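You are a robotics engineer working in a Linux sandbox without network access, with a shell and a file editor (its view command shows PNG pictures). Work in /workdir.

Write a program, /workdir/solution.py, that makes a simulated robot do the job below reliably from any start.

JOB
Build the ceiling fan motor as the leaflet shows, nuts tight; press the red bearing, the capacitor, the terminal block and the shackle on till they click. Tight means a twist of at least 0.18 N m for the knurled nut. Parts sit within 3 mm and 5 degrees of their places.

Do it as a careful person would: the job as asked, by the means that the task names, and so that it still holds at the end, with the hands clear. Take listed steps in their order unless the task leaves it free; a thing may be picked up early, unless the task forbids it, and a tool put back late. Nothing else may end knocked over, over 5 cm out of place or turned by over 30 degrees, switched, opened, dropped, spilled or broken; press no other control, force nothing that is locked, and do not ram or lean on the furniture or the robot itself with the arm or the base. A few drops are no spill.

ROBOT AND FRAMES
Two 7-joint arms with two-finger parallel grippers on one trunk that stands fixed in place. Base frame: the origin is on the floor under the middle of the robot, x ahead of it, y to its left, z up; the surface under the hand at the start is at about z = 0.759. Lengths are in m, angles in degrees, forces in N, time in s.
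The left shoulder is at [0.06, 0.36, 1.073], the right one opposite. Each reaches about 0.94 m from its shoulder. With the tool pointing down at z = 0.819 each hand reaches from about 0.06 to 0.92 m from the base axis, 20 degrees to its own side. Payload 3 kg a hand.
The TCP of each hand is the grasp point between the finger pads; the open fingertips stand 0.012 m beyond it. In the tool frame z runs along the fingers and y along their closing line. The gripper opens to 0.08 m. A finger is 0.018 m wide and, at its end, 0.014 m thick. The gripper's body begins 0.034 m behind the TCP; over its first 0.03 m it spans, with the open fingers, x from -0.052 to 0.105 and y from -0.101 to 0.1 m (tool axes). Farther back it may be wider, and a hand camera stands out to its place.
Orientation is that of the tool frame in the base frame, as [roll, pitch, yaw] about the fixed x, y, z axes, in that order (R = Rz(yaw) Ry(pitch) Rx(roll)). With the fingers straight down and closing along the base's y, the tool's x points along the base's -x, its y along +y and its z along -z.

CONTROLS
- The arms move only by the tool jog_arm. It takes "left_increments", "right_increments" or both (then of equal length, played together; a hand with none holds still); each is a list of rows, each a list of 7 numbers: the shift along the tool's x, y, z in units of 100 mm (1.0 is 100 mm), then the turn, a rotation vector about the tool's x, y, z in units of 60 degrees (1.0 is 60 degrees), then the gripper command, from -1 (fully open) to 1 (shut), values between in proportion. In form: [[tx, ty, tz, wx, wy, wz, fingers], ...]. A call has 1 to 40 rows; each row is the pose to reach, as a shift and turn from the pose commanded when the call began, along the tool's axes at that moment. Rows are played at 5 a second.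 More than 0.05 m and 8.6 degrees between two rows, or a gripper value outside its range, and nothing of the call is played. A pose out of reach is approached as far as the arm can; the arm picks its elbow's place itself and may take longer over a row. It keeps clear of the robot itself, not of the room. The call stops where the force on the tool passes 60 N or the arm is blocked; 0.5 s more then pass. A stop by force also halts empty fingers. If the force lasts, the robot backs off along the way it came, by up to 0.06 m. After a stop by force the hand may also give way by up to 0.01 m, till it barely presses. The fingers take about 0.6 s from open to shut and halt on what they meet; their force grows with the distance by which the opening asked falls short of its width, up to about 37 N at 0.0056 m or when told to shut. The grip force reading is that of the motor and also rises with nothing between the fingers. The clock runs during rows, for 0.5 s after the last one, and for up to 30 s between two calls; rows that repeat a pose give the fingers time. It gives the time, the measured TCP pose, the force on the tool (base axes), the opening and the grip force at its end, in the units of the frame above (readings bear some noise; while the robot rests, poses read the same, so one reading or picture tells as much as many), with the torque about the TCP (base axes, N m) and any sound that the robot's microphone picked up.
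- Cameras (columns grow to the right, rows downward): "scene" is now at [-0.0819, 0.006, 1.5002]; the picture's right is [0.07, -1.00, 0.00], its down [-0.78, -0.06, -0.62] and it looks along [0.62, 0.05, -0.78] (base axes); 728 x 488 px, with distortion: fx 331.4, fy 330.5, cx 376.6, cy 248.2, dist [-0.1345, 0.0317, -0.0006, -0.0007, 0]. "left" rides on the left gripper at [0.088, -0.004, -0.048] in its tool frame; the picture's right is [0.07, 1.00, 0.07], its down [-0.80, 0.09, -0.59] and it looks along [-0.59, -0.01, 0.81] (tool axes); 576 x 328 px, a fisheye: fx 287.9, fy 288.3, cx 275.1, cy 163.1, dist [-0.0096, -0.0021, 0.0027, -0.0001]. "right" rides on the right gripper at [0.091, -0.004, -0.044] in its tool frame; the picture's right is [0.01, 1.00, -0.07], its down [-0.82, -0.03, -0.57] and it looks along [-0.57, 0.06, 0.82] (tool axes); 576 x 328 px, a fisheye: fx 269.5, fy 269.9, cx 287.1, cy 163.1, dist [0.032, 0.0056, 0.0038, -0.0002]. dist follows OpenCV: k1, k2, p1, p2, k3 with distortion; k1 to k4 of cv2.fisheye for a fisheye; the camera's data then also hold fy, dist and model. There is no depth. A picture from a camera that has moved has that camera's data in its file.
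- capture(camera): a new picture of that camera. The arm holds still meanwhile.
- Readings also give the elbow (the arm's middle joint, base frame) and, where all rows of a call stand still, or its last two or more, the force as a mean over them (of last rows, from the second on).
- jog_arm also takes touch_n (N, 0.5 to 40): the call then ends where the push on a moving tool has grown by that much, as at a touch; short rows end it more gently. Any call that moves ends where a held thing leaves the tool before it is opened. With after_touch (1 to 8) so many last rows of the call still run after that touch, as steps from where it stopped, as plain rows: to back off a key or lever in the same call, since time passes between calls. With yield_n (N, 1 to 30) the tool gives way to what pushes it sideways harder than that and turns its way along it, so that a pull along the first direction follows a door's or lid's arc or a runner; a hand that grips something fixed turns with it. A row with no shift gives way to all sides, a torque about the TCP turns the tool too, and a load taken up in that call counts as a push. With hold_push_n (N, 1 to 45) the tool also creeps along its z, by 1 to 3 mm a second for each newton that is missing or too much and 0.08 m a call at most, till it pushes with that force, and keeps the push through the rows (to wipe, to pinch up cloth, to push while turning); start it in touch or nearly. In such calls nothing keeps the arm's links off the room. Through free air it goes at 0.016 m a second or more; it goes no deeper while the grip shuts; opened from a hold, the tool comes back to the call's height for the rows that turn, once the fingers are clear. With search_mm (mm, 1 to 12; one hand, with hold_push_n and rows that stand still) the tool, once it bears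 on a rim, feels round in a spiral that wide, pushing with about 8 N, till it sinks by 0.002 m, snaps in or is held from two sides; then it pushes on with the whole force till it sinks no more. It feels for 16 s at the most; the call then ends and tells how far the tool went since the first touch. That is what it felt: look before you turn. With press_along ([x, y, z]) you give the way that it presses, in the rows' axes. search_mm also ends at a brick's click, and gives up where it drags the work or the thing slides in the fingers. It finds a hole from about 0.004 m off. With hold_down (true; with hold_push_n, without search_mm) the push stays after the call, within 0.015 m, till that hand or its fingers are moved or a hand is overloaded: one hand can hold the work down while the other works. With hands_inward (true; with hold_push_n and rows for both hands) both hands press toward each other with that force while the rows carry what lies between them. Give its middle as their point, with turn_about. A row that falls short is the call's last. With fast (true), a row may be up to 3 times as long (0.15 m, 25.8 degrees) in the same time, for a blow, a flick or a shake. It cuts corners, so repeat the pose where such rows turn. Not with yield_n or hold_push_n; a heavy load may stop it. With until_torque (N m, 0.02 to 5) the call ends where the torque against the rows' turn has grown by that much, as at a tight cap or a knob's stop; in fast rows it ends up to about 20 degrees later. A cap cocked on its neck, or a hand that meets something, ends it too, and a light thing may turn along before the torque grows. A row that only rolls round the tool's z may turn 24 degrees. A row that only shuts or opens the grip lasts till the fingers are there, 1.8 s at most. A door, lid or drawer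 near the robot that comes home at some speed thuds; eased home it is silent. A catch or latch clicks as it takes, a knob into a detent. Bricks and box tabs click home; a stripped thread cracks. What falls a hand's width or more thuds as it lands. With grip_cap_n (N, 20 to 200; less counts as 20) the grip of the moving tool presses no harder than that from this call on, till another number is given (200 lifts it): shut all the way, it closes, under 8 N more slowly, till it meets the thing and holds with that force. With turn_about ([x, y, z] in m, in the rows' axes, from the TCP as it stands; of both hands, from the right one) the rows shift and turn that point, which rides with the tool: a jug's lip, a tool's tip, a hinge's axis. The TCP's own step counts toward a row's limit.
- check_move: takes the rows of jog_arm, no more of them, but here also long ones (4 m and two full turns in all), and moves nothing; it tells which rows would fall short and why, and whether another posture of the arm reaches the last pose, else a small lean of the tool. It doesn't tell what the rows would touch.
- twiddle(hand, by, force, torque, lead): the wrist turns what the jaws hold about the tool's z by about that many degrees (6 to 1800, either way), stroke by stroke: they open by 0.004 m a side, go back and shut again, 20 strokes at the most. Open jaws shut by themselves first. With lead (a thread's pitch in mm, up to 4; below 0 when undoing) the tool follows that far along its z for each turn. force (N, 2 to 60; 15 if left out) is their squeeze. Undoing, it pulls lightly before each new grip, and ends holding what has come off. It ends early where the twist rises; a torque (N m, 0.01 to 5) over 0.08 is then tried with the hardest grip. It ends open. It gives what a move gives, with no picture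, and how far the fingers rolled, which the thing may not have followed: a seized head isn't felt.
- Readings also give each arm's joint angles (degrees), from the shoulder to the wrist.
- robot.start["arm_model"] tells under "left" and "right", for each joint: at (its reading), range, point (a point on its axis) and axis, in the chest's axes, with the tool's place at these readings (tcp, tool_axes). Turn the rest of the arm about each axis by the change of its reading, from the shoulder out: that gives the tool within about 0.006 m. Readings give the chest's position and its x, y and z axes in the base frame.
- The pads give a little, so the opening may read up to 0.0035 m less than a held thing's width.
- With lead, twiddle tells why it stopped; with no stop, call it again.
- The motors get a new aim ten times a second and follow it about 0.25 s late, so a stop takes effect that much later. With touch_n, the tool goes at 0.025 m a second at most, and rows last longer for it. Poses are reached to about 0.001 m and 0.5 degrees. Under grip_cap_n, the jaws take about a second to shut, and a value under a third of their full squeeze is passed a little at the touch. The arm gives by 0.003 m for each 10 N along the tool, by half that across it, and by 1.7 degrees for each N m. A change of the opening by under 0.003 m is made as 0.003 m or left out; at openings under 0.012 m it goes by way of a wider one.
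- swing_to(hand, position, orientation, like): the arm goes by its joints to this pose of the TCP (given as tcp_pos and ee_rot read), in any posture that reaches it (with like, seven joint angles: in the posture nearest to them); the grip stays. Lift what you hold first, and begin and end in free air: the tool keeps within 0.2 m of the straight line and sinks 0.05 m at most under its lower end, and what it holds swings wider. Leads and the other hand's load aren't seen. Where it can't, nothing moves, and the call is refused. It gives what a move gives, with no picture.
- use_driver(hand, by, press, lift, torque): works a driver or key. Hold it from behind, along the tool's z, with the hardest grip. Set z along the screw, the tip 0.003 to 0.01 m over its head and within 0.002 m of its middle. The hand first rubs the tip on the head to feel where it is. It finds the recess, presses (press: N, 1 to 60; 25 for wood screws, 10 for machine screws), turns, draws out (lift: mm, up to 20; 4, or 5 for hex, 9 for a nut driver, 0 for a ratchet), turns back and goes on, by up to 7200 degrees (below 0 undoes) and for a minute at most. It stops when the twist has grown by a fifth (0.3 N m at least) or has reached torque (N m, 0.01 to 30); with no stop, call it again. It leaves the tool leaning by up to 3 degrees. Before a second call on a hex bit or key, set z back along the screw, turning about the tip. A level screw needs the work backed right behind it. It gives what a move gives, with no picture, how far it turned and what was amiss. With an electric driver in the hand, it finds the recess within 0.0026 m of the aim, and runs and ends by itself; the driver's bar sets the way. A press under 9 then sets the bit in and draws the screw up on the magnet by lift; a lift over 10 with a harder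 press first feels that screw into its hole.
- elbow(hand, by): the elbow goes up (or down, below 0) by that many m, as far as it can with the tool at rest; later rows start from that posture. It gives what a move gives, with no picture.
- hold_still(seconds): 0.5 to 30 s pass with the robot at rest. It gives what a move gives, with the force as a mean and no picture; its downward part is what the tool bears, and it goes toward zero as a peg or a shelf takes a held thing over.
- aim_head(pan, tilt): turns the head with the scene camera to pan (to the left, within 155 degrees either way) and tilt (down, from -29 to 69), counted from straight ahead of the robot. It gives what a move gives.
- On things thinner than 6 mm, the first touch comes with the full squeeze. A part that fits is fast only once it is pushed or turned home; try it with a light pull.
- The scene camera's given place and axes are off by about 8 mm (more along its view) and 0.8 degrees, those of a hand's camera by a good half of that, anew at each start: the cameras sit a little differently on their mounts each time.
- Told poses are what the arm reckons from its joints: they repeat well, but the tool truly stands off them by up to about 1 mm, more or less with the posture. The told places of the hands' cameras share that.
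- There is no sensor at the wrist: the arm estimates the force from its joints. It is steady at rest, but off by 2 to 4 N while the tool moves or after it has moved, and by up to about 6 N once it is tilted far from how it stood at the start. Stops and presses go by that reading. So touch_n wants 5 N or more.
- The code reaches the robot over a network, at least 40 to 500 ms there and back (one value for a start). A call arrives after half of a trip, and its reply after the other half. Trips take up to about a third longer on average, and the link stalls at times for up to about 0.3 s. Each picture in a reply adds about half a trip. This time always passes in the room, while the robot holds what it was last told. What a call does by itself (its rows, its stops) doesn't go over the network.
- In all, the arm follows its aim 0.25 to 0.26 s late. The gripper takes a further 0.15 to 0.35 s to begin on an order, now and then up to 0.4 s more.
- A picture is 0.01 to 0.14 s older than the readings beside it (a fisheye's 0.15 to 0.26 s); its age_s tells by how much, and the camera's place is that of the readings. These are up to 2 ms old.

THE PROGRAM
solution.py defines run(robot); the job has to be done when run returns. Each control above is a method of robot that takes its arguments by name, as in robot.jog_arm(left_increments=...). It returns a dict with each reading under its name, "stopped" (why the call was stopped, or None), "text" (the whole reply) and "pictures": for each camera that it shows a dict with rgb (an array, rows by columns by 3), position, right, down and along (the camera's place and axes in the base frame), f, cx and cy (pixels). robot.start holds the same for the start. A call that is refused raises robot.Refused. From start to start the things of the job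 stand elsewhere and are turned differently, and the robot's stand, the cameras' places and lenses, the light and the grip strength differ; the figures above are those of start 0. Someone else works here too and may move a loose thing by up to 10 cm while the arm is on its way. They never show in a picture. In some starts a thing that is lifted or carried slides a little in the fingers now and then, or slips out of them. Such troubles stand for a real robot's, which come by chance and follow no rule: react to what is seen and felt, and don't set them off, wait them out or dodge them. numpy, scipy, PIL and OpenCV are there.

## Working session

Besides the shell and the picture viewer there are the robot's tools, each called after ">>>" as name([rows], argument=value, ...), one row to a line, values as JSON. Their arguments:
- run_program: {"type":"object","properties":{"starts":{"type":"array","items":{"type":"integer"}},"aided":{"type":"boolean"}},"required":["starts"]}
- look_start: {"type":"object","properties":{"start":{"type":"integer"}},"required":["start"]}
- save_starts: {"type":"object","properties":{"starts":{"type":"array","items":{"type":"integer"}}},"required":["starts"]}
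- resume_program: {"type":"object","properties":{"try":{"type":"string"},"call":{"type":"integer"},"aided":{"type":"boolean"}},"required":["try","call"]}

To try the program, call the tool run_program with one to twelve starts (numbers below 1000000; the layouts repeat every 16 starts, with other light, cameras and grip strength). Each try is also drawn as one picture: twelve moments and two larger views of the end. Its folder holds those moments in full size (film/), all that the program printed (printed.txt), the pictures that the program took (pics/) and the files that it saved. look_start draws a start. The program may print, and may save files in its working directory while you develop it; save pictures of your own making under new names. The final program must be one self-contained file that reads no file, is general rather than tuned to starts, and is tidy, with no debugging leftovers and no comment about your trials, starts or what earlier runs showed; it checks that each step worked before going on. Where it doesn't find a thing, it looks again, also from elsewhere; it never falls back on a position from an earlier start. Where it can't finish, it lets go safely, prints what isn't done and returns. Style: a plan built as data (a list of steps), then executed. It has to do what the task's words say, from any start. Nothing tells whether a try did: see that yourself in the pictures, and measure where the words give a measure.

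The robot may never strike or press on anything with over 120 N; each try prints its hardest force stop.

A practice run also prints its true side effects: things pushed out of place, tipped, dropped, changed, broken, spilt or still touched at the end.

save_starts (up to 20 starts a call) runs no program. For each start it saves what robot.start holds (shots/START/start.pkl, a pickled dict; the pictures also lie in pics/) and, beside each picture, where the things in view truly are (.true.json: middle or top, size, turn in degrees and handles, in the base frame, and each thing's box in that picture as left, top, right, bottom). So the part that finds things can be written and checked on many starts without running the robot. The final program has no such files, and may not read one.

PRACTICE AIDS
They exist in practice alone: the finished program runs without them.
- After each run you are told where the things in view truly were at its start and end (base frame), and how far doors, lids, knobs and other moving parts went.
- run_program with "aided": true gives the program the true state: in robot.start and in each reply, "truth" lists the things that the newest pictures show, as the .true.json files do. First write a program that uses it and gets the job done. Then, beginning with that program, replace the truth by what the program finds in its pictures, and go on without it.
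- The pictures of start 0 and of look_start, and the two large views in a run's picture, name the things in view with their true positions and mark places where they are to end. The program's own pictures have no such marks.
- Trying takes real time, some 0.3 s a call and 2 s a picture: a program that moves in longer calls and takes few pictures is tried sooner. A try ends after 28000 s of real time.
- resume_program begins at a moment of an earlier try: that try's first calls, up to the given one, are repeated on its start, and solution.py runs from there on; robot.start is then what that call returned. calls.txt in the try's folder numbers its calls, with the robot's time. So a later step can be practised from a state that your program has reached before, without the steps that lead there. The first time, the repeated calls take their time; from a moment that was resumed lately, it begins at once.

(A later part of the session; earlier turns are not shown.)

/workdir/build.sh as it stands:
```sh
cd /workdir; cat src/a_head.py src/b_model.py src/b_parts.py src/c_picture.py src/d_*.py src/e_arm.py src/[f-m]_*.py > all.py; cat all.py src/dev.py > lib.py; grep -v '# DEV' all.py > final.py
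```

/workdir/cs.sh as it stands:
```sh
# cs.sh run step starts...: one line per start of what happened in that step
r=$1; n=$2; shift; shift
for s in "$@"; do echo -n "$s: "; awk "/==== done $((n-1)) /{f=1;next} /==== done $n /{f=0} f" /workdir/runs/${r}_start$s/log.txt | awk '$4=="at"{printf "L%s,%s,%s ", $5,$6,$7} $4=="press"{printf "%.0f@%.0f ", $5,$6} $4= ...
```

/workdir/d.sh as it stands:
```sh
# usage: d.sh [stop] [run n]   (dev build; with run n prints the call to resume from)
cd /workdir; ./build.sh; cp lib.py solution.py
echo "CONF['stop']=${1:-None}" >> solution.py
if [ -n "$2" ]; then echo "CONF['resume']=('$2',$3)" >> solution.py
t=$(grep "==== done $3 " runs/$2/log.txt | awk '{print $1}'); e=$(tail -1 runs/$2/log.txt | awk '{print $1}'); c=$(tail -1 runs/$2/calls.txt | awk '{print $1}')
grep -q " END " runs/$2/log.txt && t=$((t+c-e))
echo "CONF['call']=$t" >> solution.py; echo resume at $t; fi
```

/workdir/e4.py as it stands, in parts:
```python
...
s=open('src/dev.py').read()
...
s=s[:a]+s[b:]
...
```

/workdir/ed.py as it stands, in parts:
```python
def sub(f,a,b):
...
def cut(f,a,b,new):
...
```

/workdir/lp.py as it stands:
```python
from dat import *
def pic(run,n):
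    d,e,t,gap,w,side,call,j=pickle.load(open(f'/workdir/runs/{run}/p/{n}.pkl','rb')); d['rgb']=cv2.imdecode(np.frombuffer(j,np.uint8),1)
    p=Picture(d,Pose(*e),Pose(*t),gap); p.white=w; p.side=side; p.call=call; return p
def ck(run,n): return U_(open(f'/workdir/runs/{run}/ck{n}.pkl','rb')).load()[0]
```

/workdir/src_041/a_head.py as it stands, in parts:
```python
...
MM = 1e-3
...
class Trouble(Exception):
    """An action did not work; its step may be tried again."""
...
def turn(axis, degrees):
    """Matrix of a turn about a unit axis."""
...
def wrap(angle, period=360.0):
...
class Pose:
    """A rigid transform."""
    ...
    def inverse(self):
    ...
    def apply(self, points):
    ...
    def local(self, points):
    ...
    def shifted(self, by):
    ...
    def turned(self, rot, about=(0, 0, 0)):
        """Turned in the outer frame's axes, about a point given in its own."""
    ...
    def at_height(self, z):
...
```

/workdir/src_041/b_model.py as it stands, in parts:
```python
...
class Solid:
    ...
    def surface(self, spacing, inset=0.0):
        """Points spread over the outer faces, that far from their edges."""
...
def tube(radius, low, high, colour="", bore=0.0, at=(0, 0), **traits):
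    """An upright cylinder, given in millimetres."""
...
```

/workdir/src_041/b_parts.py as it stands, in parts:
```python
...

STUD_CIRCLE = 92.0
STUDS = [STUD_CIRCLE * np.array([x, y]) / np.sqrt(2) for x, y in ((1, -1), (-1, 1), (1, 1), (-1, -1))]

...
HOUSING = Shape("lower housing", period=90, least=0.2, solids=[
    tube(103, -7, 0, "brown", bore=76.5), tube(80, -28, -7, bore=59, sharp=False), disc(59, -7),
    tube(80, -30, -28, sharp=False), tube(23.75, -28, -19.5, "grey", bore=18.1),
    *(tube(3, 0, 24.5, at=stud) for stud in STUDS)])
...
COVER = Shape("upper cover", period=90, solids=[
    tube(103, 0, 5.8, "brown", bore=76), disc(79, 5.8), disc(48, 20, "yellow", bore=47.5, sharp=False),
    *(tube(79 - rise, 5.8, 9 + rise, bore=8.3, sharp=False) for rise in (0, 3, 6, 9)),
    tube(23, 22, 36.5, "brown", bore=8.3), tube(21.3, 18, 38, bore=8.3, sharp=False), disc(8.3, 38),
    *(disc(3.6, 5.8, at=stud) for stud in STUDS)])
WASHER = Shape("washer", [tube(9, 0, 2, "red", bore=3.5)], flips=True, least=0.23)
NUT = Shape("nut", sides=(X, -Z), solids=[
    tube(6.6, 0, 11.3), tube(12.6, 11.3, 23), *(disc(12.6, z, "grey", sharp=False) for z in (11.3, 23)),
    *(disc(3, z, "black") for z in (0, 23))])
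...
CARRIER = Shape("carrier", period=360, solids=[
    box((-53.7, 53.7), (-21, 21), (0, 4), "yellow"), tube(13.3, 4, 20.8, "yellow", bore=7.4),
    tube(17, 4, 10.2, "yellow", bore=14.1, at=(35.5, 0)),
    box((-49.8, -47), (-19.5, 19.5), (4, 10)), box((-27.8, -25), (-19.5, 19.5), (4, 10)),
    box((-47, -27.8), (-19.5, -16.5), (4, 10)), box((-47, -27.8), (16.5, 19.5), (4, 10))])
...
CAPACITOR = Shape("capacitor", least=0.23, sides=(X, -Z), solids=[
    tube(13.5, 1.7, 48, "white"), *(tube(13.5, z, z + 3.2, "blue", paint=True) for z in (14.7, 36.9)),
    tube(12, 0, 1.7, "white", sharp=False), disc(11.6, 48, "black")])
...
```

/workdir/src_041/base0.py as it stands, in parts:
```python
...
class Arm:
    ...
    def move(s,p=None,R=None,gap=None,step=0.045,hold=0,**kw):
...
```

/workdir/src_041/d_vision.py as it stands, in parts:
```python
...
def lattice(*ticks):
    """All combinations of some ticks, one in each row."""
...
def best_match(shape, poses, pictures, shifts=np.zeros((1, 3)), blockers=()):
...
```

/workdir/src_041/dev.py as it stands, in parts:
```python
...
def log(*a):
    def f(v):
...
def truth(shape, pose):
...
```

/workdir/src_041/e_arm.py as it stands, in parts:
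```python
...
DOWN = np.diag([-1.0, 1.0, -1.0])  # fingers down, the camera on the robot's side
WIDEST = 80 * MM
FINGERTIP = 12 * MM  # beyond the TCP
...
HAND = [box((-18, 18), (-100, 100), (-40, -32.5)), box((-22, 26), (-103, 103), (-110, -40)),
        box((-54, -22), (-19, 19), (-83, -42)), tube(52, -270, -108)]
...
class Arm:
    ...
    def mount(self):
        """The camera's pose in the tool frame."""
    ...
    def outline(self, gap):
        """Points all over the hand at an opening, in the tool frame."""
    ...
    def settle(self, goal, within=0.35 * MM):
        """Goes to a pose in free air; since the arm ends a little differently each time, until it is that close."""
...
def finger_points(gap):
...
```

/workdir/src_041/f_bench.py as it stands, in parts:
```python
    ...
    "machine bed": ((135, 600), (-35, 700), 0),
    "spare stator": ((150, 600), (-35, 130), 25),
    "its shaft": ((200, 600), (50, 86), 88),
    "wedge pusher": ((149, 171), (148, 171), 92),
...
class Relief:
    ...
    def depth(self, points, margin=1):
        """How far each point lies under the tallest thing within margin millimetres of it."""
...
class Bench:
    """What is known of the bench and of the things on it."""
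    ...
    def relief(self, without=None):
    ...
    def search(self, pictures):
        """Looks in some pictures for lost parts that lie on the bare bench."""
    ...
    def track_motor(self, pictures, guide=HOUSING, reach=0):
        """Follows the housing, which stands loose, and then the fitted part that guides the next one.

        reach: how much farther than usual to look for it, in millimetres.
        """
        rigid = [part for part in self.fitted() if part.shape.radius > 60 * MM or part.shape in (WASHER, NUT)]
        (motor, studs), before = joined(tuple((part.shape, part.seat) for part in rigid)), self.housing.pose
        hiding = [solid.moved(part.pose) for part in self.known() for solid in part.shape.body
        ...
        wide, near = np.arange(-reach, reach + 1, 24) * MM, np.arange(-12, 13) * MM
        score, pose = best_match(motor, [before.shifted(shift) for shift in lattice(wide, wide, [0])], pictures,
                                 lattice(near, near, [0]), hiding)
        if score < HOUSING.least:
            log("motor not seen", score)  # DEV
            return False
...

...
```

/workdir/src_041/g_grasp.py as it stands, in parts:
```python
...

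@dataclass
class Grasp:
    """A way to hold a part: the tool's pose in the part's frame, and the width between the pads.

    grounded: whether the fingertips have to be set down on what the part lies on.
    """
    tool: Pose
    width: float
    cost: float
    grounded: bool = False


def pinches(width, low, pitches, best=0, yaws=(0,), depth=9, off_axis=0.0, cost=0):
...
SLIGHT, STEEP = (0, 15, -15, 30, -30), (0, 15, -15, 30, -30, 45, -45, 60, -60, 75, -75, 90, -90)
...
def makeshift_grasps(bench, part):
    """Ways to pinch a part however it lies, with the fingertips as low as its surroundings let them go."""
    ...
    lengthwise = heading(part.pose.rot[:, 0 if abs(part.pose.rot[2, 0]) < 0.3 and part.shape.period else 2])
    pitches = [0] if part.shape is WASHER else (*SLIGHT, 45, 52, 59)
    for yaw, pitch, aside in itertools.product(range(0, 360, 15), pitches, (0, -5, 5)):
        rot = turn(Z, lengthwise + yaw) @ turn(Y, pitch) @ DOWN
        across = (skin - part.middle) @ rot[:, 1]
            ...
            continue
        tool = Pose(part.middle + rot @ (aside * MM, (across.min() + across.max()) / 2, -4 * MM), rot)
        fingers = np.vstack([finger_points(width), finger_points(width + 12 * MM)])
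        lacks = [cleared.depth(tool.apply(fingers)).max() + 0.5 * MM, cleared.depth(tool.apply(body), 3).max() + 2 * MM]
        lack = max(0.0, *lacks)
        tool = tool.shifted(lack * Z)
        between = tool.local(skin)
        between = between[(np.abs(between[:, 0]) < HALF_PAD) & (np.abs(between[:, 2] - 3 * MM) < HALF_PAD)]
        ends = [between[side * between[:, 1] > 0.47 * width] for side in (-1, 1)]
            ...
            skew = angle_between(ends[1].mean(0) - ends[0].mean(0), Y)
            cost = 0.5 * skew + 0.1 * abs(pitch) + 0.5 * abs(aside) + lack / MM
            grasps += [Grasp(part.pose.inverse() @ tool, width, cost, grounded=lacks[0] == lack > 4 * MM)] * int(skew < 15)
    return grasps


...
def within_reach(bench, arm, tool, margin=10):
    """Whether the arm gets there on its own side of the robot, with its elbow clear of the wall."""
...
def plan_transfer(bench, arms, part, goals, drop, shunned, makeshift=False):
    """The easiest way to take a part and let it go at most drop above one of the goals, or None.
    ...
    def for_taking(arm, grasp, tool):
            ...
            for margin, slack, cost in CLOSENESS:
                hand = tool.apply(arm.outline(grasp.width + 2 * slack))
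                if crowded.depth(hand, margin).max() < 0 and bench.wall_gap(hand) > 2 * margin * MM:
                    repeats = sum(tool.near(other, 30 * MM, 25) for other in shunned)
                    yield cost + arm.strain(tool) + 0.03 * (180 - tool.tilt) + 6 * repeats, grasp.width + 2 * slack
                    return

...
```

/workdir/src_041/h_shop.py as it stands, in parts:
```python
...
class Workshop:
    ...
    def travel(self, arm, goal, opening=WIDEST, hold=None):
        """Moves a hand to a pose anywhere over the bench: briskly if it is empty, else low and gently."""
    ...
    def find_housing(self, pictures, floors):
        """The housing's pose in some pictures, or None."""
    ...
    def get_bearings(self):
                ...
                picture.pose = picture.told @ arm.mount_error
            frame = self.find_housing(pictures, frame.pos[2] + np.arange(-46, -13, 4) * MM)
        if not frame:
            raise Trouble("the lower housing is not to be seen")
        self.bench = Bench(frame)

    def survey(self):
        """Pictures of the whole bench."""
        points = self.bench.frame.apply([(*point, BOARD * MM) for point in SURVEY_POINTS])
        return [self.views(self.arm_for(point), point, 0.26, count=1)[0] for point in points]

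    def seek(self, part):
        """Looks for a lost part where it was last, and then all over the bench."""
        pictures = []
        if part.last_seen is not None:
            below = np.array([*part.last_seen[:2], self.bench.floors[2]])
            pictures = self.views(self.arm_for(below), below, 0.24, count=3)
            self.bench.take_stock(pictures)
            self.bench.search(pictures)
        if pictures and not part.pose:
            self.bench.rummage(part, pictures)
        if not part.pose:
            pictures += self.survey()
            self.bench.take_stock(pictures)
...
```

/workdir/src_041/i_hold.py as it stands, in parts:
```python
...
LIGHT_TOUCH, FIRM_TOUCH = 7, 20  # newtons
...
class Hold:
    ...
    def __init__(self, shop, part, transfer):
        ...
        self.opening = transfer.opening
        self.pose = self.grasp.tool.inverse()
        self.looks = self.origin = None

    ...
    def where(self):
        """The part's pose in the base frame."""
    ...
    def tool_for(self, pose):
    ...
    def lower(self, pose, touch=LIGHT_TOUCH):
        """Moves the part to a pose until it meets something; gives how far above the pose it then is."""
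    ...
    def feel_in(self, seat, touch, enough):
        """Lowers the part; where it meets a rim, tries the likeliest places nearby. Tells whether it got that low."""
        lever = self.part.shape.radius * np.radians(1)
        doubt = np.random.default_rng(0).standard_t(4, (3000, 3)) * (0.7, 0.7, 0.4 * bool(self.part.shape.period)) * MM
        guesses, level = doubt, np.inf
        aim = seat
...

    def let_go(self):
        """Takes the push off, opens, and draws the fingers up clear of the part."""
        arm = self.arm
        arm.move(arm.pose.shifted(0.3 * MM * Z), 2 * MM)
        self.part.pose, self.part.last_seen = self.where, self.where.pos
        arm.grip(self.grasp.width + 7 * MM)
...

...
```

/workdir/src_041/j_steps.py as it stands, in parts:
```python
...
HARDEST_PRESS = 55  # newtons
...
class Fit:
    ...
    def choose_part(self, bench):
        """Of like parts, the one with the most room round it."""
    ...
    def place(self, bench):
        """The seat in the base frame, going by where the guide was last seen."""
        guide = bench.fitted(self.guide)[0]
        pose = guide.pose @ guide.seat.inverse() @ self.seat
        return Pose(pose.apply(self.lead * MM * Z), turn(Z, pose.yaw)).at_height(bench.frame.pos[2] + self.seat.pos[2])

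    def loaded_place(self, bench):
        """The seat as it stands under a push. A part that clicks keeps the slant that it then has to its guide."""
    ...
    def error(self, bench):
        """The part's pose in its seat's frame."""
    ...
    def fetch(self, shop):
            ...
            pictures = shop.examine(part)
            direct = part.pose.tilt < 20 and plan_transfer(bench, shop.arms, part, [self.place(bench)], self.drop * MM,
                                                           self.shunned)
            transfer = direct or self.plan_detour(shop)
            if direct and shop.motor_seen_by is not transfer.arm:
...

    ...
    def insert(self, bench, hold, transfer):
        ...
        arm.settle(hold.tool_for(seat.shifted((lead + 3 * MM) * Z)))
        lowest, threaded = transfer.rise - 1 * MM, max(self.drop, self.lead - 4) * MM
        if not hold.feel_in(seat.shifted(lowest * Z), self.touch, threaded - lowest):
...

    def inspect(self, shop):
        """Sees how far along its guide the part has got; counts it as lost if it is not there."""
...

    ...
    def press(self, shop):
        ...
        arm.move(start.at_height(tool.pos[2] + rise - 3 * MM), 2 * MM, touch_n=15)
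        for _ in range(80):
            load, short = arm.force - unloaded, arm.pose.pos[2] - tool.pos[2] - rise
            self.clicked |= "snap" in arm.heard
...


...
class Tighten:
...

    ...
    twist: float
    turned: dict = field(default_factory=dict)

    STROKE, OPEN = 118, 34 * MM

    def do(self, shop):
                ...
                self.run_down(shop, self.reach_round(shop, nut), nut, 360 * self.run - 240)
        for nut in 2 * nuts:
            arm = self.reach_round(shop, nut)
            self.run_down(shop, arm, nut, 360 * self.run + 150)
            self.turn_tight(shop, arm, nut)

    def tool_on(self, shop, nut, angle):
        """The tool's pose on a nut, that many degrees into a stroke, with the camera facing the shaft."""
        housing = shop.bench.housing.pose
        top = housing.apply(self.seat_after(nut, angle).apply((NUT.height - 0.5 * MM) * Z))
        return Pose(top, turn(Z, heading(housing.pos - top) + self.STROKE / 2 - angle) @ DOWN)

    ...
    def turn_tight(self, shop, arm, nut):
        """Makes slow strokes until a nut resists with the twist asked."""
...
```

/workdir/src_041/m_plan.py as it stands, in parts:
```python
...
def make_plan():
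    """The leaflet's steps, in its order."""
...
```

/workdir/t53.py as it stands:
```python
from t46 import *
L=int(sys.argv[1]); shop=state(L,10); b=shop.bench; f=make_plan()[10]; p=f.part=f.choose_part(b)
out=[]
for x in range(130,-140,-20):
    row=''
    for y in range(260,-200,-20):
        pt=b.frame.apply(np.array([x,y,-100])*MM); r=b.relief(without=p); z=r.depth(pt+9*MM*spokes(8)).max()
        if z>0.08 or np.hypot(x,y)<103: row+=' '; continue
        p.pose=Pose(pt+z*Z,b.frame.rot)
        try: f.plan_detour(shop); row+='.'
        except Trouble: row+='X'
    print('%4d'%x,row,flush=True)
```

```bash
cd /workdir; cat ed.py; cat > /tmp/e.py <<'E'
from ed import *
# height by touch
sub('h_shop','''            frame = self.find_housing(pictures, frame.pos[2] + np.arange(-46, -13, 4) * MM)
        if not frame:
            raise Trouble("the lower housing is not to be seen")
        self.bench = Bench(frame)
''','''            frame = self.find_housing(pictures, frame.pos[2] + np.arange(-46, -13, 4) * MM)
            frame = frame and self.feel_height(arm, frame)
        if not frame:
            raise Trouble("the lower housing is not to be seen")
        self.bench = Bench(frame)

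    def feel_height(self, arm, frame):
        """Touches the rim of the housing's hub, and corrects the heights of the camera and of the frame by that."""
        self.bench, tool = Bench(frame), frame @ Pose((HUB_RIM * MM + FINGERTIP) * Z, DOWN)
        self.travel(arm, tool.shifted(12 * MM * Z), 32 * MM)
        arm.settle(tool.shifted(8 * MM * Z), within=1 * MM)
        arm.move(tool.shifted(-10 * MM * Z), 1.5 * MM, touch_n=10)
        log("touched", (arm.pose.pos - tool.pos), arm.force * MM)  # DEV
        arm.move(tool.at_height(arm.pose.pos[2] - 3 * MM), 1.5 * MM)
        rise = arm.pose.pos[2] - tool.pos[2]
        log("NOTE", "height", rise / MM, arm.force * MM, truth(HOUSING, frame))  # DEV
        arm.move(tool.shifted(12 * MM * Z), 6 * MM)
        if abs(rise) > 6 * MM:
            raise Trouble("the lower housing is not where it seemed to be")
        arm.mount_error = arm.told_mount.inverse() @ arm.mount.shifted(-rise * Z)
        return frame.shifted(rise * Z)
''')
sub('b_parts','STUD_CIRCLE = 92.0\n','STUD_CIRCLE, HUB_RIM = 92.0, -19.5\n')
sub('b_parts','tube(23.75, -28, -19.5,','tube(23.75, -28, HUB_RIM,')
# place
sub('j_steps','''        pose = guide.pose @ guide.seat.inverse() @ self.seat
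        return Pose(pose.apply(self.lead * MM * Z), turn(Z, pose.yaw)).at_height(bench.frame.pos[2] + self.seat.pos[2])
''','''        pose = guide.pose @ guide.seat.inverse() @ self.seat
        yaw = (pose if self.guide.period else bench.housing.pose @ self.seat).yaw
        return Pose(pose.apply(self.lead * MM * Z), turn(Z, yaw)).at_height(bench.frame.pos[2] + self.seat.pos[2])
''')
sub('j_steps','(NUT.height - 0.5 * MM)','(NUT.height + 2 * MM)')
sub('j_steps','''    turned: dict = field(default_factory=dict)
''','''    turned: dict = field(default_factory=dict)
    tightened: int = 0
''')
sub('j_steps','''        for nut in 2 * nuts:
''','''        for nut in (2 * nuts)[self.tightened:]:
''')
sub('j_steps','''            self.turn_tight(shop, arm, nut)

''','''            self.turn_tight(shop, arm, nut)
            self.tightened += 1

''')
sub('f_bench','''        score, pose = best_match(motor, [before.shifted(shift) for shift in lattice(wide, wide, [0])], pictures,
                                 lattice(near, near, [0]), hiding)
        if score < HOUSING.least:
''','''        places = [before.shifted(shift) for shift in lattice(wide, wide, [0])] + [before.turned(turn(Z, yaw)) for yaw in (-4, 4)]
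        score, pose = best_match(motor, places, pictures, lattice(near, near, [0]), hiding)
        if score < 0.8 * HOUSING.least:
''')
sub('i_hold','''        arm.move(arm.pose.shifted(0.3 * MM * Z), 2 * MM)
''','''        for _ in range(5):
            arm.move(arm.pose.shifted(0.3 * MM * Z), 2 * MM)
            log("  unload", arm.force * MM, self.where.pos)  # DEV
            if arm.force[2] < 3:
                break
''')
E
PYTHONPATH=. python /tmp/e.py; for st in 3 4 12 13 14 15; do echo "step $st: $(W=60 sh cs.sh 041 $st 33 34 35 36 37 38 39 40 41 42 44 45 | grep -oE "[0-9.-]+\) (I|L)" | sed 's/) I/;/; s/) L/,/' | tr -d '\n')"; done; sed -n 1,118p src/a_head.py | grep -nE "def |class "
```

```text
def sub(f,a,b):
    f='/workdir/src/'+f+'.py'; s=open(f).read(); assert s.count(a)==1,(f,a,s.count(a)); open(f,'w').write(s.replace(a,b,1))
def cut(f,a,b,new):
    f='/workdir/src/'+f+'.py'; s=open(f).read(); assert s.count(a)==1,(f,a,s.count(a)); i=s.index(a); j=s.index(b,i+1) if b else len(s); open(f,'w').write(s[:i]+new+s[j:])
step 3: 0.4;4.3;1.6;1.2;1.6;3.3;1.6;2.1;1.4;2.0;3.1;1.5;
step 4: 1.1;0.9;1.0;1.2;1.0;0.9;1.0;1.3;0.9;1.1;1.0;1.1;
step 12: 2.1;2.4;1.1;1.0;1.1;10.6,11.1,11.5,2.5;2.4;3.1;11.5,12.6,2.6;
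step 13: 0.7;13.5,13.4,13.4,0.0;0.9;0.7;2.4;1.6;2.7;1.5;1.0;
step 14: 11.8,12.5,11.7,13.5,14.2,14.1,-0.3;0.9;2.3;2.3;2.2;11.7,13.0,2.5;0.7;2.2;
step 15: 1.3;11.5,12.2,12.8,0.3;0.5;1.1;0.3;1.5;2.5;2.5;0.5;
26:class Trouble(Exception):
32:def unit(v):
36:def turn(axis, degrees):
41:def turn_vector(rot):
46:def angle_between(a, b):
50:def turn_onto(a, b):
55:def wrap(angle, period=360.0):
59:def heading(v):
63:def spokes(count):
69:class Pose:
72:    def __init__(self, pos=(0, 0, 0), rot=None):
76:    def __matmul__(self, other):
79:    def inverse(self):
82:    def apply(self, points):
85:    def local(self, points):
88:    def shifted(self, by):
91:    def turned(self, rot, about=(0, 0, 0)):
95:    def at_height(self, z):
98:    def offset(self, other):
103:    def near(self, other, distance, angle):
107:    def axis(self):
111:    def tilt(self):
115:    def yaw(self):
```

```bash
cd /workdir; cat > /tmp/e.py <<'E'
from ed import *
cut('j_steps','''        lowest, threaded = transfer.rise''','''    def inspect''','''        lowest, unloaded = transfer.rise - 1 * MM, arm.force
        threaded = (self.drop if self.press_gap is None else max(self.drop, self.lead - 4)) * MM
        if not hold.feel_in(seat.shifted(lowest * Z), self.touch, threaded - lowest):
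            raise Trouble(f"the {self.shape.name} did not go in")
        if self.guide is CARRIER and "snap" not in arm.heard:
            hold.lower(seat.shifted(-7 * MM * Z), FIRM_TOUCH)
        self.clicked = "snap" in arm.heard
        if self.shape is CAPACITOR:  # it stands too loosely to be let go before it clicks
            self.bear_down(arm, hold.tool_for(seat), unloaded)
        hold.let_go()

''')
cut('j_steps','''        for _ in range(80):
            load, short''','''@dataclass
class Tighten''','''        self.bear_down(arm, tool.shifted(rise * Z), unloaded, give, firmly=not rise)
        arm.move(start, 5 * MM)

    def bear_down(self, arm, tool, unloaded, give=0, firmly=True):
        """Pushes on, yielding sideways, until the part clicks or the tool is down at a pose."""
        for _ in range(80):
            load, short = arm.force - unloaded, arm.pose.pos[2] - tool.pos[2]
            self.clicked |= "snap" in arm.heard
            there = self.clicked if self.clicks else short < 1 * MM and (load[2] > 15 or not firmly)
            log("  press", load[2], short / MM, load[:2] * MM, (arm.pose.pos - tool.pos)[:2], arm.pose.axis * 10 * MM, arm.heard)  # DEV
            if there or short < -6 * MM or load[2] > HARDEST_PRESS or "limit" in str(arm.stopped):
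                return
            sideways = (load - np.clip(load, -4, 4)) * (0.15 * MM, 0.15 * MM, 0)
            arm.move(arm.aim.shifted(give + sideways - np.clip(short / 3, 2 * MM, 4 * MM) * Z), 1.5 * MM)
            give = 0


''')
sub('j_steps','''            direct = part.pose.tilt < 20 and plan_transfer(bench, shop.arms, part, [self.place(bench)], self.drop * MM,
                                                           self.shunned)
''','''            hides_motor = self.shape is COVER and np.linalg.norm(self.error(bench).pos) < COVER.radius
            direct = (part.pose.tilt < 20 and not hides_motor
                      and plan_transfer(bench, shop.arms, part, [self.place(bench)], self.drop * MM, self.shunned))
''')
sub('i_hold','''        doubt = np.random.default_rng(0).standard_t(4, (3000, 3)) * (0.7, 0.7, 0.4 * bool(self.part.shape.period)) * MM
''','''        spread = (0.7 * MM, 0.7 * MM, max(0.4 * MM, 0.4 * lever) * bool(self.part.shape.period))
        doubt = np.random.default_rng(0).standard_t(4, (3000, 3)) * spread
''')
# sweeping pinches
sub('g_grasp','''    grounded: whether the fingertips have to be set down on what the part lies on.
''','''    grounded: whether the fingertips have to be set down on what the part lies on.
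    sweep: how far one pad pushes the part along the tool's y before the other pad meets it.
''')
sub('g_grasp','''    grounded: bool = False
''','''    grounded: bool = False
    sweep: float = 0.0
''')
sub('g_grasp','''    for yaw, pitch, aside in itertools.product(range(0, 360, 15), pitches, (0, -5, 5)):
''','''    offsets = [(aside, share) for aside in (0, -5, 5) for share in (0, -1, 1) if part.shape is WASHER or not aside * share]
    for yaw, pitch, (aside, share) in itertools.product(range(0, 360, 15), pitches, offsets):
''')
sub('g_grasp','''        tool = Pose(part.middle + rot @ (aside * MM, (across.min() + across.max()) / 2, -4 * MM), rot)
        fingers = np.vstack([finger_points(width), finger_points(width + 12 * MM)])
''','''        sweep = share * max(0.0, (WIDEST - width) / 2 - 5 * MM)
        tool = Pose(part.middle + rot @ (aside * MM, (across.min() + across.max()) / 2 + sweep, -4 * MM), rot)
        fingers = np.vstack([finger_points(gap) for gap in np.linspace(width, width + 2 * abs(sweep) + 10 * MM, 4)])
''')
sub('g_grasp','''        between = tool.local(skin)
''','''        between = tool.local(skin) + sweep * Y
''')
sub('g_grasp','''0.5 * abs(aside) + lack / MM
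            grasps += [Grasp(part.pose.inverse() @ tool, width, cost, grounded=lacks[0] == lack > 4 * MM)] * int(skew < 15)
''','''0.5 * abs(aside) + lack / MM + 15 * abs(share)
            grasps += [Grasp(part.pose.inverse() @ tool, width, cost, lacks[0] == lack > 4 * MM, sweep)] * int(skew < 15)
''')
sub('g_grasp','''                hand = tool.apply(arm.outline(grasp.width + 2 * slack))
''','''                opening = min(WIDEST, grasp.width + 2 * (abs(grasp.sweep) + slack))
                hand = tool.apply(arm.outline(opening))
''')
sub('g_grasp','''+ 6 * repeats, grasp.width + 2 * slack''','''+ 6 * repeats, opening''')
sub('i_hold','''        self.pose = self.grasp.tool.inverse()
''','''        self.pose = self.grasp.tool.inverse().shifted(self.grasp.sweep * Y)
''')
E
PYTHONPATH=. python /tmp/e.py; ./d.sh 3; sed -i "s/try: f.plan_detour(shop); row+='.'/try: row+='.s'[f.plan_detour(shop).grasp.sweep!=0]/; s/range(260,-200,-20)/range(260,60,-20)/" t53.py; sed -i "s/'.s'\[f.plan_detour(shop).grasp.sweep!=0\]/'.s'[int(f.plan_detour(shop).grasp.sweep!=0)]/" t53.py; (OMP_NUM_THREADS=1 timeout 550 python t53.py 0 > /tmp/o0 2>&1 &) ; time OMP_NUM_THREADS=1 timeout 550 python t53.py 3; cat /tmp/o0; grep -n "def find_slip" -A32 src/d_vision.py
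```

```text
 130           
 110 XXXXXXXXXX
  90 Xs.sX.XXXX
  70 XsX.X.XXX 
  50 ....s.s.  
  30 ........  
  10 .....X..  
 -10 ....s...  
 -30 ...  ...  
 -50 ...  ...  
 -70 .....ss.X 
 -90 .....  .sX
-110 ...s.  ...
-130 ..  ...sX.
 130           
 110 s......XXX
  90 ....s.XXXX
  70 ....X.XXX 
  50 ..X.s.s.  
  30 ........  
  10 ........  
 -10 .....X..  
 -30 ........  
 -50 ........  
 -70  ........ 
 -90  .......s.
-110 .. X  ..X.
-130 .      .X.
real	2m58.597s
user	2m56.076s
sys	0m1.677s
```

```bash
cd /workdir; cat > t55.py <<'E'
from t46 import *
shop=ck('041_start35',10); b=shop.bench; f=make_plan()[10]; p=f.part=f.choose_part(b)
x,y=map(float,sys.argv[1:3])
p.pose=b.frame@Pose(np.array([x,y,-42])*MM)
G=makeshift_grasps(b,p); r=b.relief(); arm=shop.arms[1]; o=[]
for g in G:
    t=p.pose@g.tool; op=min(WIDEST,g.width+2*abs(g.sweep)+7*MM); h=t.apply(arm.outline(op)); d=r.depth(h,1)
    o.append((round(d.max()*1000,1),round(wrap(g.tool.yaw-180)),round(g.sweep*1000),(b.frame.local(h[d.argmax()])*1000).round().tolist(),within_reach(b,arm,t,2)))
print(len(G),*sorted(o)[:8],sep='\n')
body=np.vstack([s.surface(12*MM) for s in HAND]); c=b.relief(without=p)
for yaw in (60,75,90,105,-75,-90,-105):
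  for sw in (-26,26):
    rot=b.frame.rot@turn(Z,yaw)@DOWN; t=Pose(p.pose.pos+12*MM*Z+rot@(0,sw*MM,0),rot); h=t.apply(body); d=c.depth(h,3)
    print(yaw,sw,round(d.max()*1000),(b.frame.local(h[d.argmax()])*1000).round())
E
OMP_NUM_THREADS=1 python t55.py 70 135;  grep -n "def find_slip" -A32 src/*.py | cut -d- -f3- | head -40
```

```text
0
60 -26 23 [188.  88.   2.]
60 26 15 [148. 116.  10.]
75 -26 23 [196. 120.   2.]
75 26 15 [147. 125.  10.]
90 -26 90 [172. 153.   2.]
90 26 82 [147. 157.  10.]
105 -26 90 [167. 170.   2.]
105 26 15 [151. 130.  10.]
-75 -26 5 [-47.  85.   2.]
-75 26 90 [149. 147.   2.]
-90 -26 82 [147. 161.  10.]
-90 26 90 [149. 153.   2.]
-105 -26 15 [148. 129.  10.]
-105 26 23 [151. 132.   2.]
src/d_wide.py:99:def find_slip(shape, pose, before, after):
    """How a held part has slid down or swung between two pictures, all in the tool frame; None if it has moved more."""
    edges, blur = shape.seen_from(pose.local(before.pose.pos))[0], np.arange(-1, 1.1, 0.5) * MM
    points = thinned((pose.apply(edges[:, None, :3]) + lattice(blur, blur, blur)).reshape(-1, 3), 6000)
    points = thinned(points[before.sees(points)], 600)
    if len(points) < 50:
        return Pose()
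    was, ticks, finds = sample(before.grain, before.project(points)), np.arange(0, 9, 0.5) * MM, []
    shifts = np.unique((lattice(ticks, ticks) @ [-before.tool.rot[2], -after.tool.rot[2]]).round(4), axis=0)
    for steps in (0, 1, -1, 2, -2, 3, -3, 5, -5):
        swung = Pose().turned(turn(Y, np.degrees(steps * 0.7 * MM / max(shape.radius, shape.height))), about=5 * MM * Z)
        now = sample(after.grain, after.project(swung.apply(points) + shifts[:, None]))
        scores = unit(now.reshape(len(shifts), -1)) @ unit(was.ravel()) - 0.07 * bool(steps) - 0.03 * shifts.any(1)
        finds.append((scores.max(), swung.shifted(shifts[scores.argmax()])))
        if not steps: still = scores[~shifts.any(1)][0]  # DEV
    score, slip = max(finds, key=lambda find: find[0])
    log("SLID" if not slip.near(Pose(), 1e-4, 0.1) else "in hand", score, slip.pos, turn_vector(slip.rot)[1], still)  # DEV
    if score > 0.5:
        return slip
    first, last = (match(shape, pose, [picture], lattice(blur, blur, blur)).max() for picture in (before, after))
    return Pose() if last > 0.4 * first else None
```

```bash
cd /workdir; cat > /tmp/e.py <<'E'
from ed import *
sub('f_bench','''    "spare stator": ((150, 600), (-35, 130), 25),
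''','''    "spare stator": ((150, 600), (-35, 105), 25),
    "its flank": ((165, 600), (105, 131), 25),
''')
sub('g_grasp','''    pitches = [0] if part.shape is WASHER else (*SLIGHT, 45, 52, 59)
''','''    pitches, margin = ([0], 1) if part.shape is WASHER else ((*SLIGHT, 45, 52, 59), 3)
''')
sub('g_grasp','cleared.depth(tool.apply(body), 3).max() + 2 * MM]','cleared.depth(tool.apply(body), margin).max() + 2 * MM]')
sub('g_grasp','(WIDEST - width) / 2 - 5 * MM','(WIDEST - width) / 2 - 3.5 * MM')
sub('g_grasp','np.linspace(width, width + 2 * abs(sweep) + 10 * MM, 4)','np.linspace(width, width + 2 * abs(sweep) + 11 * MM, 4)')
E
PYTHONPATH=. python /tmp/e.py; ./d.sh 3; OMP_NUM_THREADS=1 python t55.py 70 135 | head -5
```

```text
6
(np.float64(-0.5), -93, -28, [-12.0, 125.0, -41.0], np.True_)
(np.float64(-0.5), -93, -28, [-12.0, 130.0, -41.0], np.True_)
(np.float64(-0.5), -93, -28, [-12.0, 135.0, -41.0], np.True_)
(np.float64(10.4), 87, 28, [25.0, 31.0, 10.0], False)
```

>>> run_program(starts=[33,34,39,45], aided=true)

```text
start 33: the program ran to its end; ended at 309 s after 215 calls; force stops 0; side effects: none; picture: runs/042_start33/film.png
truly, at the start (base frame, m): rotor ring middle [0.698, -0.165, 0.777], turned -92.0 degrees; rewound stator middle [0.696, -0.336, 0.829], turned -92.0 degrees; brass spacer middle [0.577, -0.224, 0.774], turned -92.0 degrees; blue sealed bearing middle [0.578, -0.169, 0.774], turned -92.0 degrees; upper motor cover middle [0.59, 0.433, 0.788], turned -87.0 degrees; red fibre washer middle [0.681, 0.268, 0.779], turned -178.0 degrees; red fibre washer middle [0.688, 0.225, 0.779], turned -171.0 degrees; red fibre washer middle [0.637, 0.265, 0.779], turned -178.0 degrees; red fibre washer middle [0.635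, 0.223, 0.779], turned -22.0 degrees; black nylon collar middle [0.469, -0.348, 0.776], turned -173.0 degrees; capacitor carrier middle [0.505, -0.162, 0.787], turned -92.0 degrees; red sealed bearing middle [0.58, -0.109, 0.774], turned -92.0 degrees; knurled nut middle [0.456, 0.184, 0.771], turned -115.0 degrees; knurled nut middle [0.584, 0.214, 0.781], turned 22.0 degrees; knurled nut middle [0.583, 0.273, 0.781], turned -131.0 degrees; knurled nut middle [0.518, 0.203, 0.781], turned 24.0 degrees
truly, at the end (base frame, m): rotor ring middle [0.59, 0.05, 0.812], turned -92.0 degrees; rewound stator middle [0.696, -0.336, 0.829], turned -92.0 degrees; brass spacer middle [0.577, -0.224, 0.774], turned -92.0 degrees; blue sealed bearing middle [0.578, -0.169, 0.774], turned -92.0 degrees; upper motor cover middle [0.59, 0.433, 0.788], turned -87.0 degrees; red fibre washer middle [0.681, 0.268, 0.779], turned -178.0 degrees; red fibre washer middle [0.688, 0.225, 0.779], turned -171.0 degrees; red fibre washer middle [0.637, 0.265, 0.779], turned -178.0 degrees; red fibre washer middle [0.635, 0.223, 0.779], turned -22.0 degrees; black nylon collar middle [0.469, -0.348, 0.776], turned -173.0 degrees; capacitor carrier middle [0.505, -0.162, 0.787], turned -92.0 degrees; red sealed bearing middle [0.59, 0.051, 0.792], turned -93.0 degrees; knurled nut middle [0.456, 0.184, 0.771], turned -115.0 degrees; knurled nut middle [0.584, 0.214, 0.781], turned 22.0 degrees; knurled nut middle [0.583, 0.273, 0.781], turned -131.0 degrees; knurled nut middle [0.518, 0.203, 0.781], turned 24.0 degrees
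The motor is built.
sounds 166:snap | notes ['42:NOTE height 0.52 (0.3 -0.6 6.9) TRUE non', '71:NOTE height 1.11 (-0.2 -0.3 8.7) TRUE no'] | maxF 12 pics 49 cpu 65

start 34: the program ran to its end; ended at 327 s after 235 calls; force stops 0; side effects: none; picture: runs/042_start34/film.png
truly, at the start (base frame, m): rotor ring middle [0.644, -0.185, 0.776], turned -86.0 degrees; rewound stator middle [0.658, -0.355, 0.828], turned -86.0 degrees; brass spacer middle [0.528, -0.255, 0.773], turned -86.0 degrees; blue sealed bearing middle [0.524, -0.2, 0.773], turned -86.0 degrees; upper motor cover middle [0.479, 0.397, 0.787], turned 138.0 degrees; red fibre washer middle [0.579, 0.251, 0.777], turned 27.0 degrees; red fibre washer middle [0.59, 0.204, 0.777], turned 157.0 degrees; red fibre washer middle [0.535, 0.247, 0.777], turned -175.0 degrees; red fibre washer middle [0.539, 0.202, 0.777], turned -175.0 degrees; black nylon collar middle [0.446, -0.352, 0.775], turned -88.0 degrees; capacitor carrier middle [0.451, -0.2, 0.786], turned -86.0 degrees; red sealed bearing middle [0.521, -0.14, 0.773], turned -86.0 degrees; knurled nut middle [0.475, 0.215, 0.779], turned 100.0 degrees; knurled nut middle [0.377, 0.045, 0.77], turned -76.0 degrees; knurled nut middle [0.413, 0.23, 0.779], turned -124.0 degrees; knurled nut middle [0.394, 0.178, 0.779], turned 98.0 degrees
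truly, at the end (base frame, m): rotor ring middle [0.516, 0.02, 0.811], turned -75.0 degrees; rewound stator middle [0.658, -0.355, 0.828], turned -86.0 degrees; brass spacer middle [0.528, -0.255, 0.773], turned -86.0 degrees; blue sealed bearing middle [0.524, -0.2, 0.773], turned -86.0 degrees; upper motor cover middle [0.479, 0.397, 0.787], turned 138.0 degrees; red fibre washer middle [0.579, 0.251, 0.777], turned 27.0 degrees; red fibre washer middle [0.59, 0.204, 0.777], turned 157.0 degrees; red fibre washer middle [0.535, 0.247, 0.777], turned -175.0 degrees; red fibre washer middle [0.539, 0.202, 0.777], turned -175.0 degrees; black nylon collar middle [0.446, -0.352, 0.775], turned -88.0 degrees; capacitor carrier middle [0.451, -0.2, 0.786], turned -86.0 degrees; red sealed bearing middle [0.516, 0.02, 0.791], turned -86.0 degrees; knurled nut middle [0.475, 0.215, 0.779], turned 100.0 degrees; knurled nut middle [0.377, 0.045, 0.77], turned -76.0 degrees; knurled nut middle [0.413, 0.23, 0.779], turned -124.0 degrees; knurled nut middle [0.394, 0.178, 0.779], turned 98.0 degrees
The motor is built.
sounds 188:snap | notes ['43:NOTE height 0.92 (-2.6 1.0 6.4) TRUE non', '81:NOTE height 3.62 (-3.6 -1.2 7.1) TRUE no'] | maxF 41 pics 51 cpu 68

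start 39: the program ran to its end; ended at 313 s after 226 calls; force stops 0; side effects: none; picture: runs/042_start39/film.png
truly, at the start (base frame, m): rotor ring middle [0.555, -0.267, 0.767], turned -93.0 degrees; rewound stator middle [0.551, -0.438, 0.819], turned -93.0 degrees; brass spacer middle [0.433, -0.325, 0.765], turned -93.0 degrees; blue sealed bearing middle [0.435, -0.27, 0.764], turned -93.0 degrees; upper motor cover middle [0.434, 0.312, 0.779], turned 158.0 degrees; red fibre washer middle [0.519, 0.158, 0.769], turned -23.0 degrees; red fibre washer middle [0.516, 0.111, 0.769], turned -156.0 degrees; red fibre washer middle [0.48, 0.164, 0.769], turned 175.0 degrees; red fibre washer middle [0.476, 0.118, 0.769], turned 175.0 degrees; black nylon collar middle [0.324, -0.468, 0.766], turned -120.0 degrees; capacitor carrier middle [0.362, -0.262, 0.778], turned -93.0 degrees; red sealed bearing middle [0.438, -0.21, 0.764], turned -93.0 degrees; knurled nut middle [0.395, 0.17, 0.771], turned -49.0 degrees; knurled nut middle [0.404, 0.123, 0.771], turned 113.0 degrees; knurled nut middle [0.332, 0.188, 0.771], turned -41.0 degrees; knurled nut middle [0.321, 0.112, 0.771], turned -112.0 degrees
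truly, at the end (base frame, m): rotor ring middle [0.449, -0.051, 0.802], turned -72.0 degrees; rewound stator middle [0.551, -0.438, 0.819], turned -93.0 degrees; brass spacer middle [0.433, -0.325, 0.765], turned -93.0 degrees; blue sealed bearing middle [0.435, -0.27, 0.764], turned -93.0 degrees; upper motor cover middle [0.434, 0.312, 0.779], turned 158.0 degrees; red fibre washer middle [0.519, 0.158, 0.769], turned -23.0 degrees; red fibre washer middle [0.516, 0.111, 0.769], turned -156.0 degrees; red fibre washer middle [0.48, 0.164, 0.769], turned 175.0 degrees; red fibre washer middle [0.476, 0.118, 0.769], turned 175.0 degrees; black nylon collar middle [0.324, -0.468, 0.766], turned -120.0 degrees; capacitor carrier middle [0.362, -0.262, 0.778], turned -93.0 degrees; red sealed bearing middle [0.45, -0.051, 0.782], turned -93.0 degrees; knurled nut middle [0.395, 0.17, 0.771], turned -49.0 degrees; knurled nut middle [0.404, 0.123, 0.771], turned 113.0 degrees; knurled nut middle [0.332, 0.188, 0.771], turned -41.0 degrees; knurled nut middle [0.321, 0.112, 0.771], turned -112.0 degrees
The motor is built.
sounds 172:snap | notes ['39:NOTE height 2.28 (-0.7 -0.1 5.4) TRUE no', '77:NOTE height 0.61 (1.5 0.6 6.2) TRUE none'] | maxF 17 pics 51 cpu 65

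start 45: the program ran to its end; ended at 317 s after 227 calls; force stops 0; side effects: none; picture: runs/042_start45/film.png
truly, at the start (base frame, m): rotor ring middle [0.564, -0.187, 0.78], turned -87.0 degrees; rewound stator middle [0.576, -0.358, 0.832], turned -87.0 degrees; brass spacer middle [0.447, -0.256, 0.778], turned -87.0 degrees; blue sealed bearing middle [0.445, -0.201, 0.777], turned -87.0 degrees; upper motor cover middle [0.4, 0.368, 0.791], turned -82.0 degrees; red fibre washer middle [0.509, 0.232, 0.78], turned 179.0 degrees; red fibre washer middle [0.511, 0.189, 0.78], turned -19.0 degrees; red fibre washer middle [0.464, 0.229, 0.78], turned -8.0 degrees; red fibre washer middle [0.457, 0.187, 0.78], turned -29.0 degrees; black nylon collar middle [0.47, -0.433, 0.779], turned -144.0 degrees; capacitor carrier middle [0.372, -0.2, 0.791], turned -87.0 degrees; red sealed bearing middle [0.442, -0.141, 0.777], turned -87.0 degrees; knurled nut middle [0.392, 0.222, 0.783], turned -108.0 degrees; knurled nut middle [0.298, 0.102, 0.775], turned 172.0 degrees; knurled nut middle [0.314, 0.234, 0.783], turned -177.0 degrees; knurled nut middle [0.305, 0.02, 0.775], turned 102.0 degrees
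truly, at the end (base frame, m): rotor ring middle [0.438, 0.019, 0.815], turned -87.0 degrees; rewound stator middle [0.576, -0.358, 0.832], turned -87.0 degrees; brass spacer middle [0.447, -0.256, 0.778], turned -87.0 degrees; blue sealed bearing middle [0.445, -0.201, 0.777], turned -87.0 degrees; upper motor cover middle [0.4, 0.368, 0.791], turned -82.0 degrees; red fibre washer middle [0.509, 0.232, 0.78], turned 179.0 degrees; red fibre washer middle [0.511, 0.189, 0.78], turned -19.0 degrees; red fibre washer middle [0.464, 0.229, 0.78], turned -8.0 degrees; red fibre washer middle [0.457, 0.187, 0.78], turned -29.0 degrees; black nylon collar middle [0.47, -0.433, 0.779], turned -144.0 degrees; capacitor carrier middle [0.372, -0.2, 0.791], turned -87.0 degrees; red sealed bearing middle [0.439, 0.019, 0.795], turned -89.0 degrees; knurled nut middle [0.392, 0.222, 0.783], turned -108.0 degrees; knurled nut middle [0.298, 0.102, 0.775], turned 172.0 degrees; knurled nut middle [0.314, 0.234, 0.783], turned -177.0 degrees; knurled nut middle [0.305, 0.02, 0.775], turned 102.0 degrees
The motor is built.
sounds 178:snap | notes ['39:NOTE height 0.31 (-7.2 2.2 7.7) TRUE non', '77:NOTE height 2.21 (0.7 -0.8 7.7) TRUE non', '203:SLID 0.81 (0.0 0.0 0.5) 0.00 0.80'] | maxF 43 pics 51 cpu 66
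```

```bash
cd /workdir; python t54.py 042; grep -h touched runs/042_*/log.txt; W=150 sh cs.sh 042 2 33 34 39 45;  W=150 sh cs.sh 042 3 33 34 39 45; grep -h "inspect" runs/042_*/log.txt | cut -c15-120; python - <<E
import glob,re
for r in ('041','042'):
  for s in (33,34,39,45):
    o={}
    for l in open(f'runs/{r}_start{s}/log.txt'):
        if '==== done 1 ' in l: break
        m=re.search(r'found (.*?) \(.*\[(.*)\]',l)
        if m: o[m[1]]=float(m[2].split(',')[3 if m[1] in('nut','washer') else 0])
    print(r,s,list(o.values()))
E
```

```text
042_start33 [-1.  -0.7] -0.8 L2.0 7@0.3 10@-0.8
042_start34 [-1.9 -1.6] -1.8 L2.2 9@0.6 11@0.6 38@-0.7
042_start39 [-1.5 -1.2] -1.4 L2.0 9@0.3 14@0.2 16@-0.7
042_start45 [-1.3 -1. ] -1.1 L1.9 8@0.4 13@0.4 41@-0.9
  41   54 p11 touched (-0.0 -0.1 0.5) (1.9 0.5 1.5)
  70  101 p17 touched (0.4 -0.1 1.1) (-0.8 0.4 3.6)
  42   55 p11 touched (-0.3 -0.3 1.0) (-2.1 0.2 3.6)
  80  109 p19 touched (-0.3 0.4 3.7) (0.4 -0.6 1.3)
  38   48 p11 touched (0.1 -0.4 2.4) (0.8 0.6 -0.9)
  76  103 p19 touched (0.2 0.7 0.7) (0.5 -0.3 0.1)
  38   51 p11 touched (-0.5 -0.3 0.4) (-2.6 0.3 -0.4)
  76  105 p19 touched (0.6 -0.1 2.2) (0.6 0.8 1.4)
33: P L(0.3,0.5,2.0) I0.81(z1.6) t1 y-0 7@0 snap 10@-1 I0.74(z0.1) t0 y-0 
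34: P L(-0.2,0.3,2.2) I0.80(z1.9) t1 y1 9@1 11@1 16@0 20@0 23@0 27@0 32@0 36@0 snap 38@-1 I0.74(z0.9) t0 y0 
39: P L(0.3,0.1,2.0) I0.75(z1.6) t1 y0 9@0 14@0 snap 16@-1 I0.75(z0.2) t1 y0 
45: P L(0.0,-0.1,1.9) I0.76(z2.0) t1 y1 8@0 13@0 17@0 21@0 26@0 30@0 35@0 38@0 snap 41@-1 I0.76(z0.5) t1 y1 
33: P L(-0.3,0.2,0.7) I0.72(z-0.6) t0 y0 
34: P L(0.5,-0.2,0.6) I0.80(z-0.5) t0 y-0 
39: P L(-0.3,-0.8,0.3) I0.77(z-0.4) t0 y-0 
45: P slid L(-0.0,0.1,0.1) I0.84(z-0.2) t0 y0 
inspect 0.81 0.81 (0.3 -0.0 1.6) tilt 0.83 yaw -0.27 TRUE d[-0.7, 0.3, -1.6] yaw -93.0 tilt 0 z [0.788, 0.
inspect 0.74 0.76 (-0.2 -0.1 0.1) tilt 0.03 yaw -0.46 TRUE d[-0.2, 0.4, -1.1] yaw -93.0 tilt 0 z [0.787, 0
inspect 0.72 0.72 (-0.1 -0.7 -0.6) tilt 0.22 yaw 0.14 TRUE d[-0.1, -0.0, -0.1] yaw -92.0 tilt 0 z [0.804, 
inspect 0.80 0.81 (-0.2 0.0 1.9) tilt 0.86 yaw 1.13 TRUE d[-0.2, -0.8, -2.8] yaw -86.0 tilt 0 z [0.787, 0.
inspect 0.74 0.74 (-0.2 -0.7 0.9) tilt 0.47 yaw 0.03 TRUE d[-0.0, -0.4, -2.8] yaw -86.0 tilt 0 z [0.786, 0
inspect 0.80 0.83 (0.5 -0.1 -0.5) tilt 0.43 yaw -0.26 TRUE d[-0.7, -1.0, -1.1] yaw -75.0 tilt 0 z [0.803, 
inspect 0.75 0.75 (0.2 -0.0 1.6) tilt 0.94 yaw 0.13 TRUE d[-0.3, 0.6, -1.1] yaw -93.0 tilt 0 z [0.779, 0.7
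inspect 0.75 0.75 (-0.0 -0.2 0.2) tilt 0.58 yaw 0.46 TRUE d[-0.1, -0.2, -1.7] yaw -93.0 tilt 0 z [0.777, 0
inspect 0.77 0.77 (-0.4 -0.2 -0.4) tilt 0.20 yaw -0.09 TRUE d[-0.5, -0.2, -0.8] yaw -72.0 tilt 0 z [0.794,
inspect 0.76 0.76 (0.1 -0.2 2.0) tilt 0.57 yaw 0.71 TRUE d[-0.6, 0.5, -1.3] yaw -89.0 tilt 0 z [0.792, 0.8
inspect 0.76 0.75 (0.4 -0.2 0.5) tilt 0.95 yaw 1.16 TRUE d[-0.6, 0.5, -1.8] yaw -89.0 tilt 0 z [0.79, 0.8]
inspect 0.84 0.84 (-0.7 0.2 -0.2) tilt 0.31 yaw 0.26 TRUE d[-0.7, 0.1, -0.8] yaw -87.0 tilt 0 z [0.807, 0.
041 33 [0.65, 0.68, 0.51, 0.35, 0.68, 0.63, 0.5, 0.1, 0.49, 0.52, 0.42, 0.5, 0.62]
041 34 [0.64, 0.69, 0.65, 0.35, 0.74, 0.67, 0.42, 0.1, 0.03, 0.71, 0.43, 0.68, 0.42]
041 39 [0.57, 0.75, 0.59, 0.33, 0.7, 0.56, 0.5, 0.13, 0.57, 0.47, 0.43, 0.53, 0.56]
041 45 [0.6, 0.68, 0.62, 0.37, 0.73, 0.59, 0.51, 0.11, 0.24, 0.71, 0.44, 0.56, 0.53]
042 33 [0.68, 0.71, 0.53, 0.35, 0.71, 0.61, 0.5, 0.09, 0.64, 0.51, 0.42, 0.53, 0.57]
042 34 [0.62, 0.69, 0.68, 0.36, 0.72, 0.65, 0.41, 0.1, 0.47, 0.72, 0.45, 0.68, 0.41]
042 39 [0.52, 0.74, 0.59, 0.33, 0.7, 0.57, 0.51, 0.13, 0.5, 0.49, 0.42, 0.54, 0.53]
042 45 [0.6, 0.65, 0.65, 0.36, 0.73, 0.6, 0.51, 0.09, 0.44, 0.71, 0.44, 0.57, 0.54]
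```

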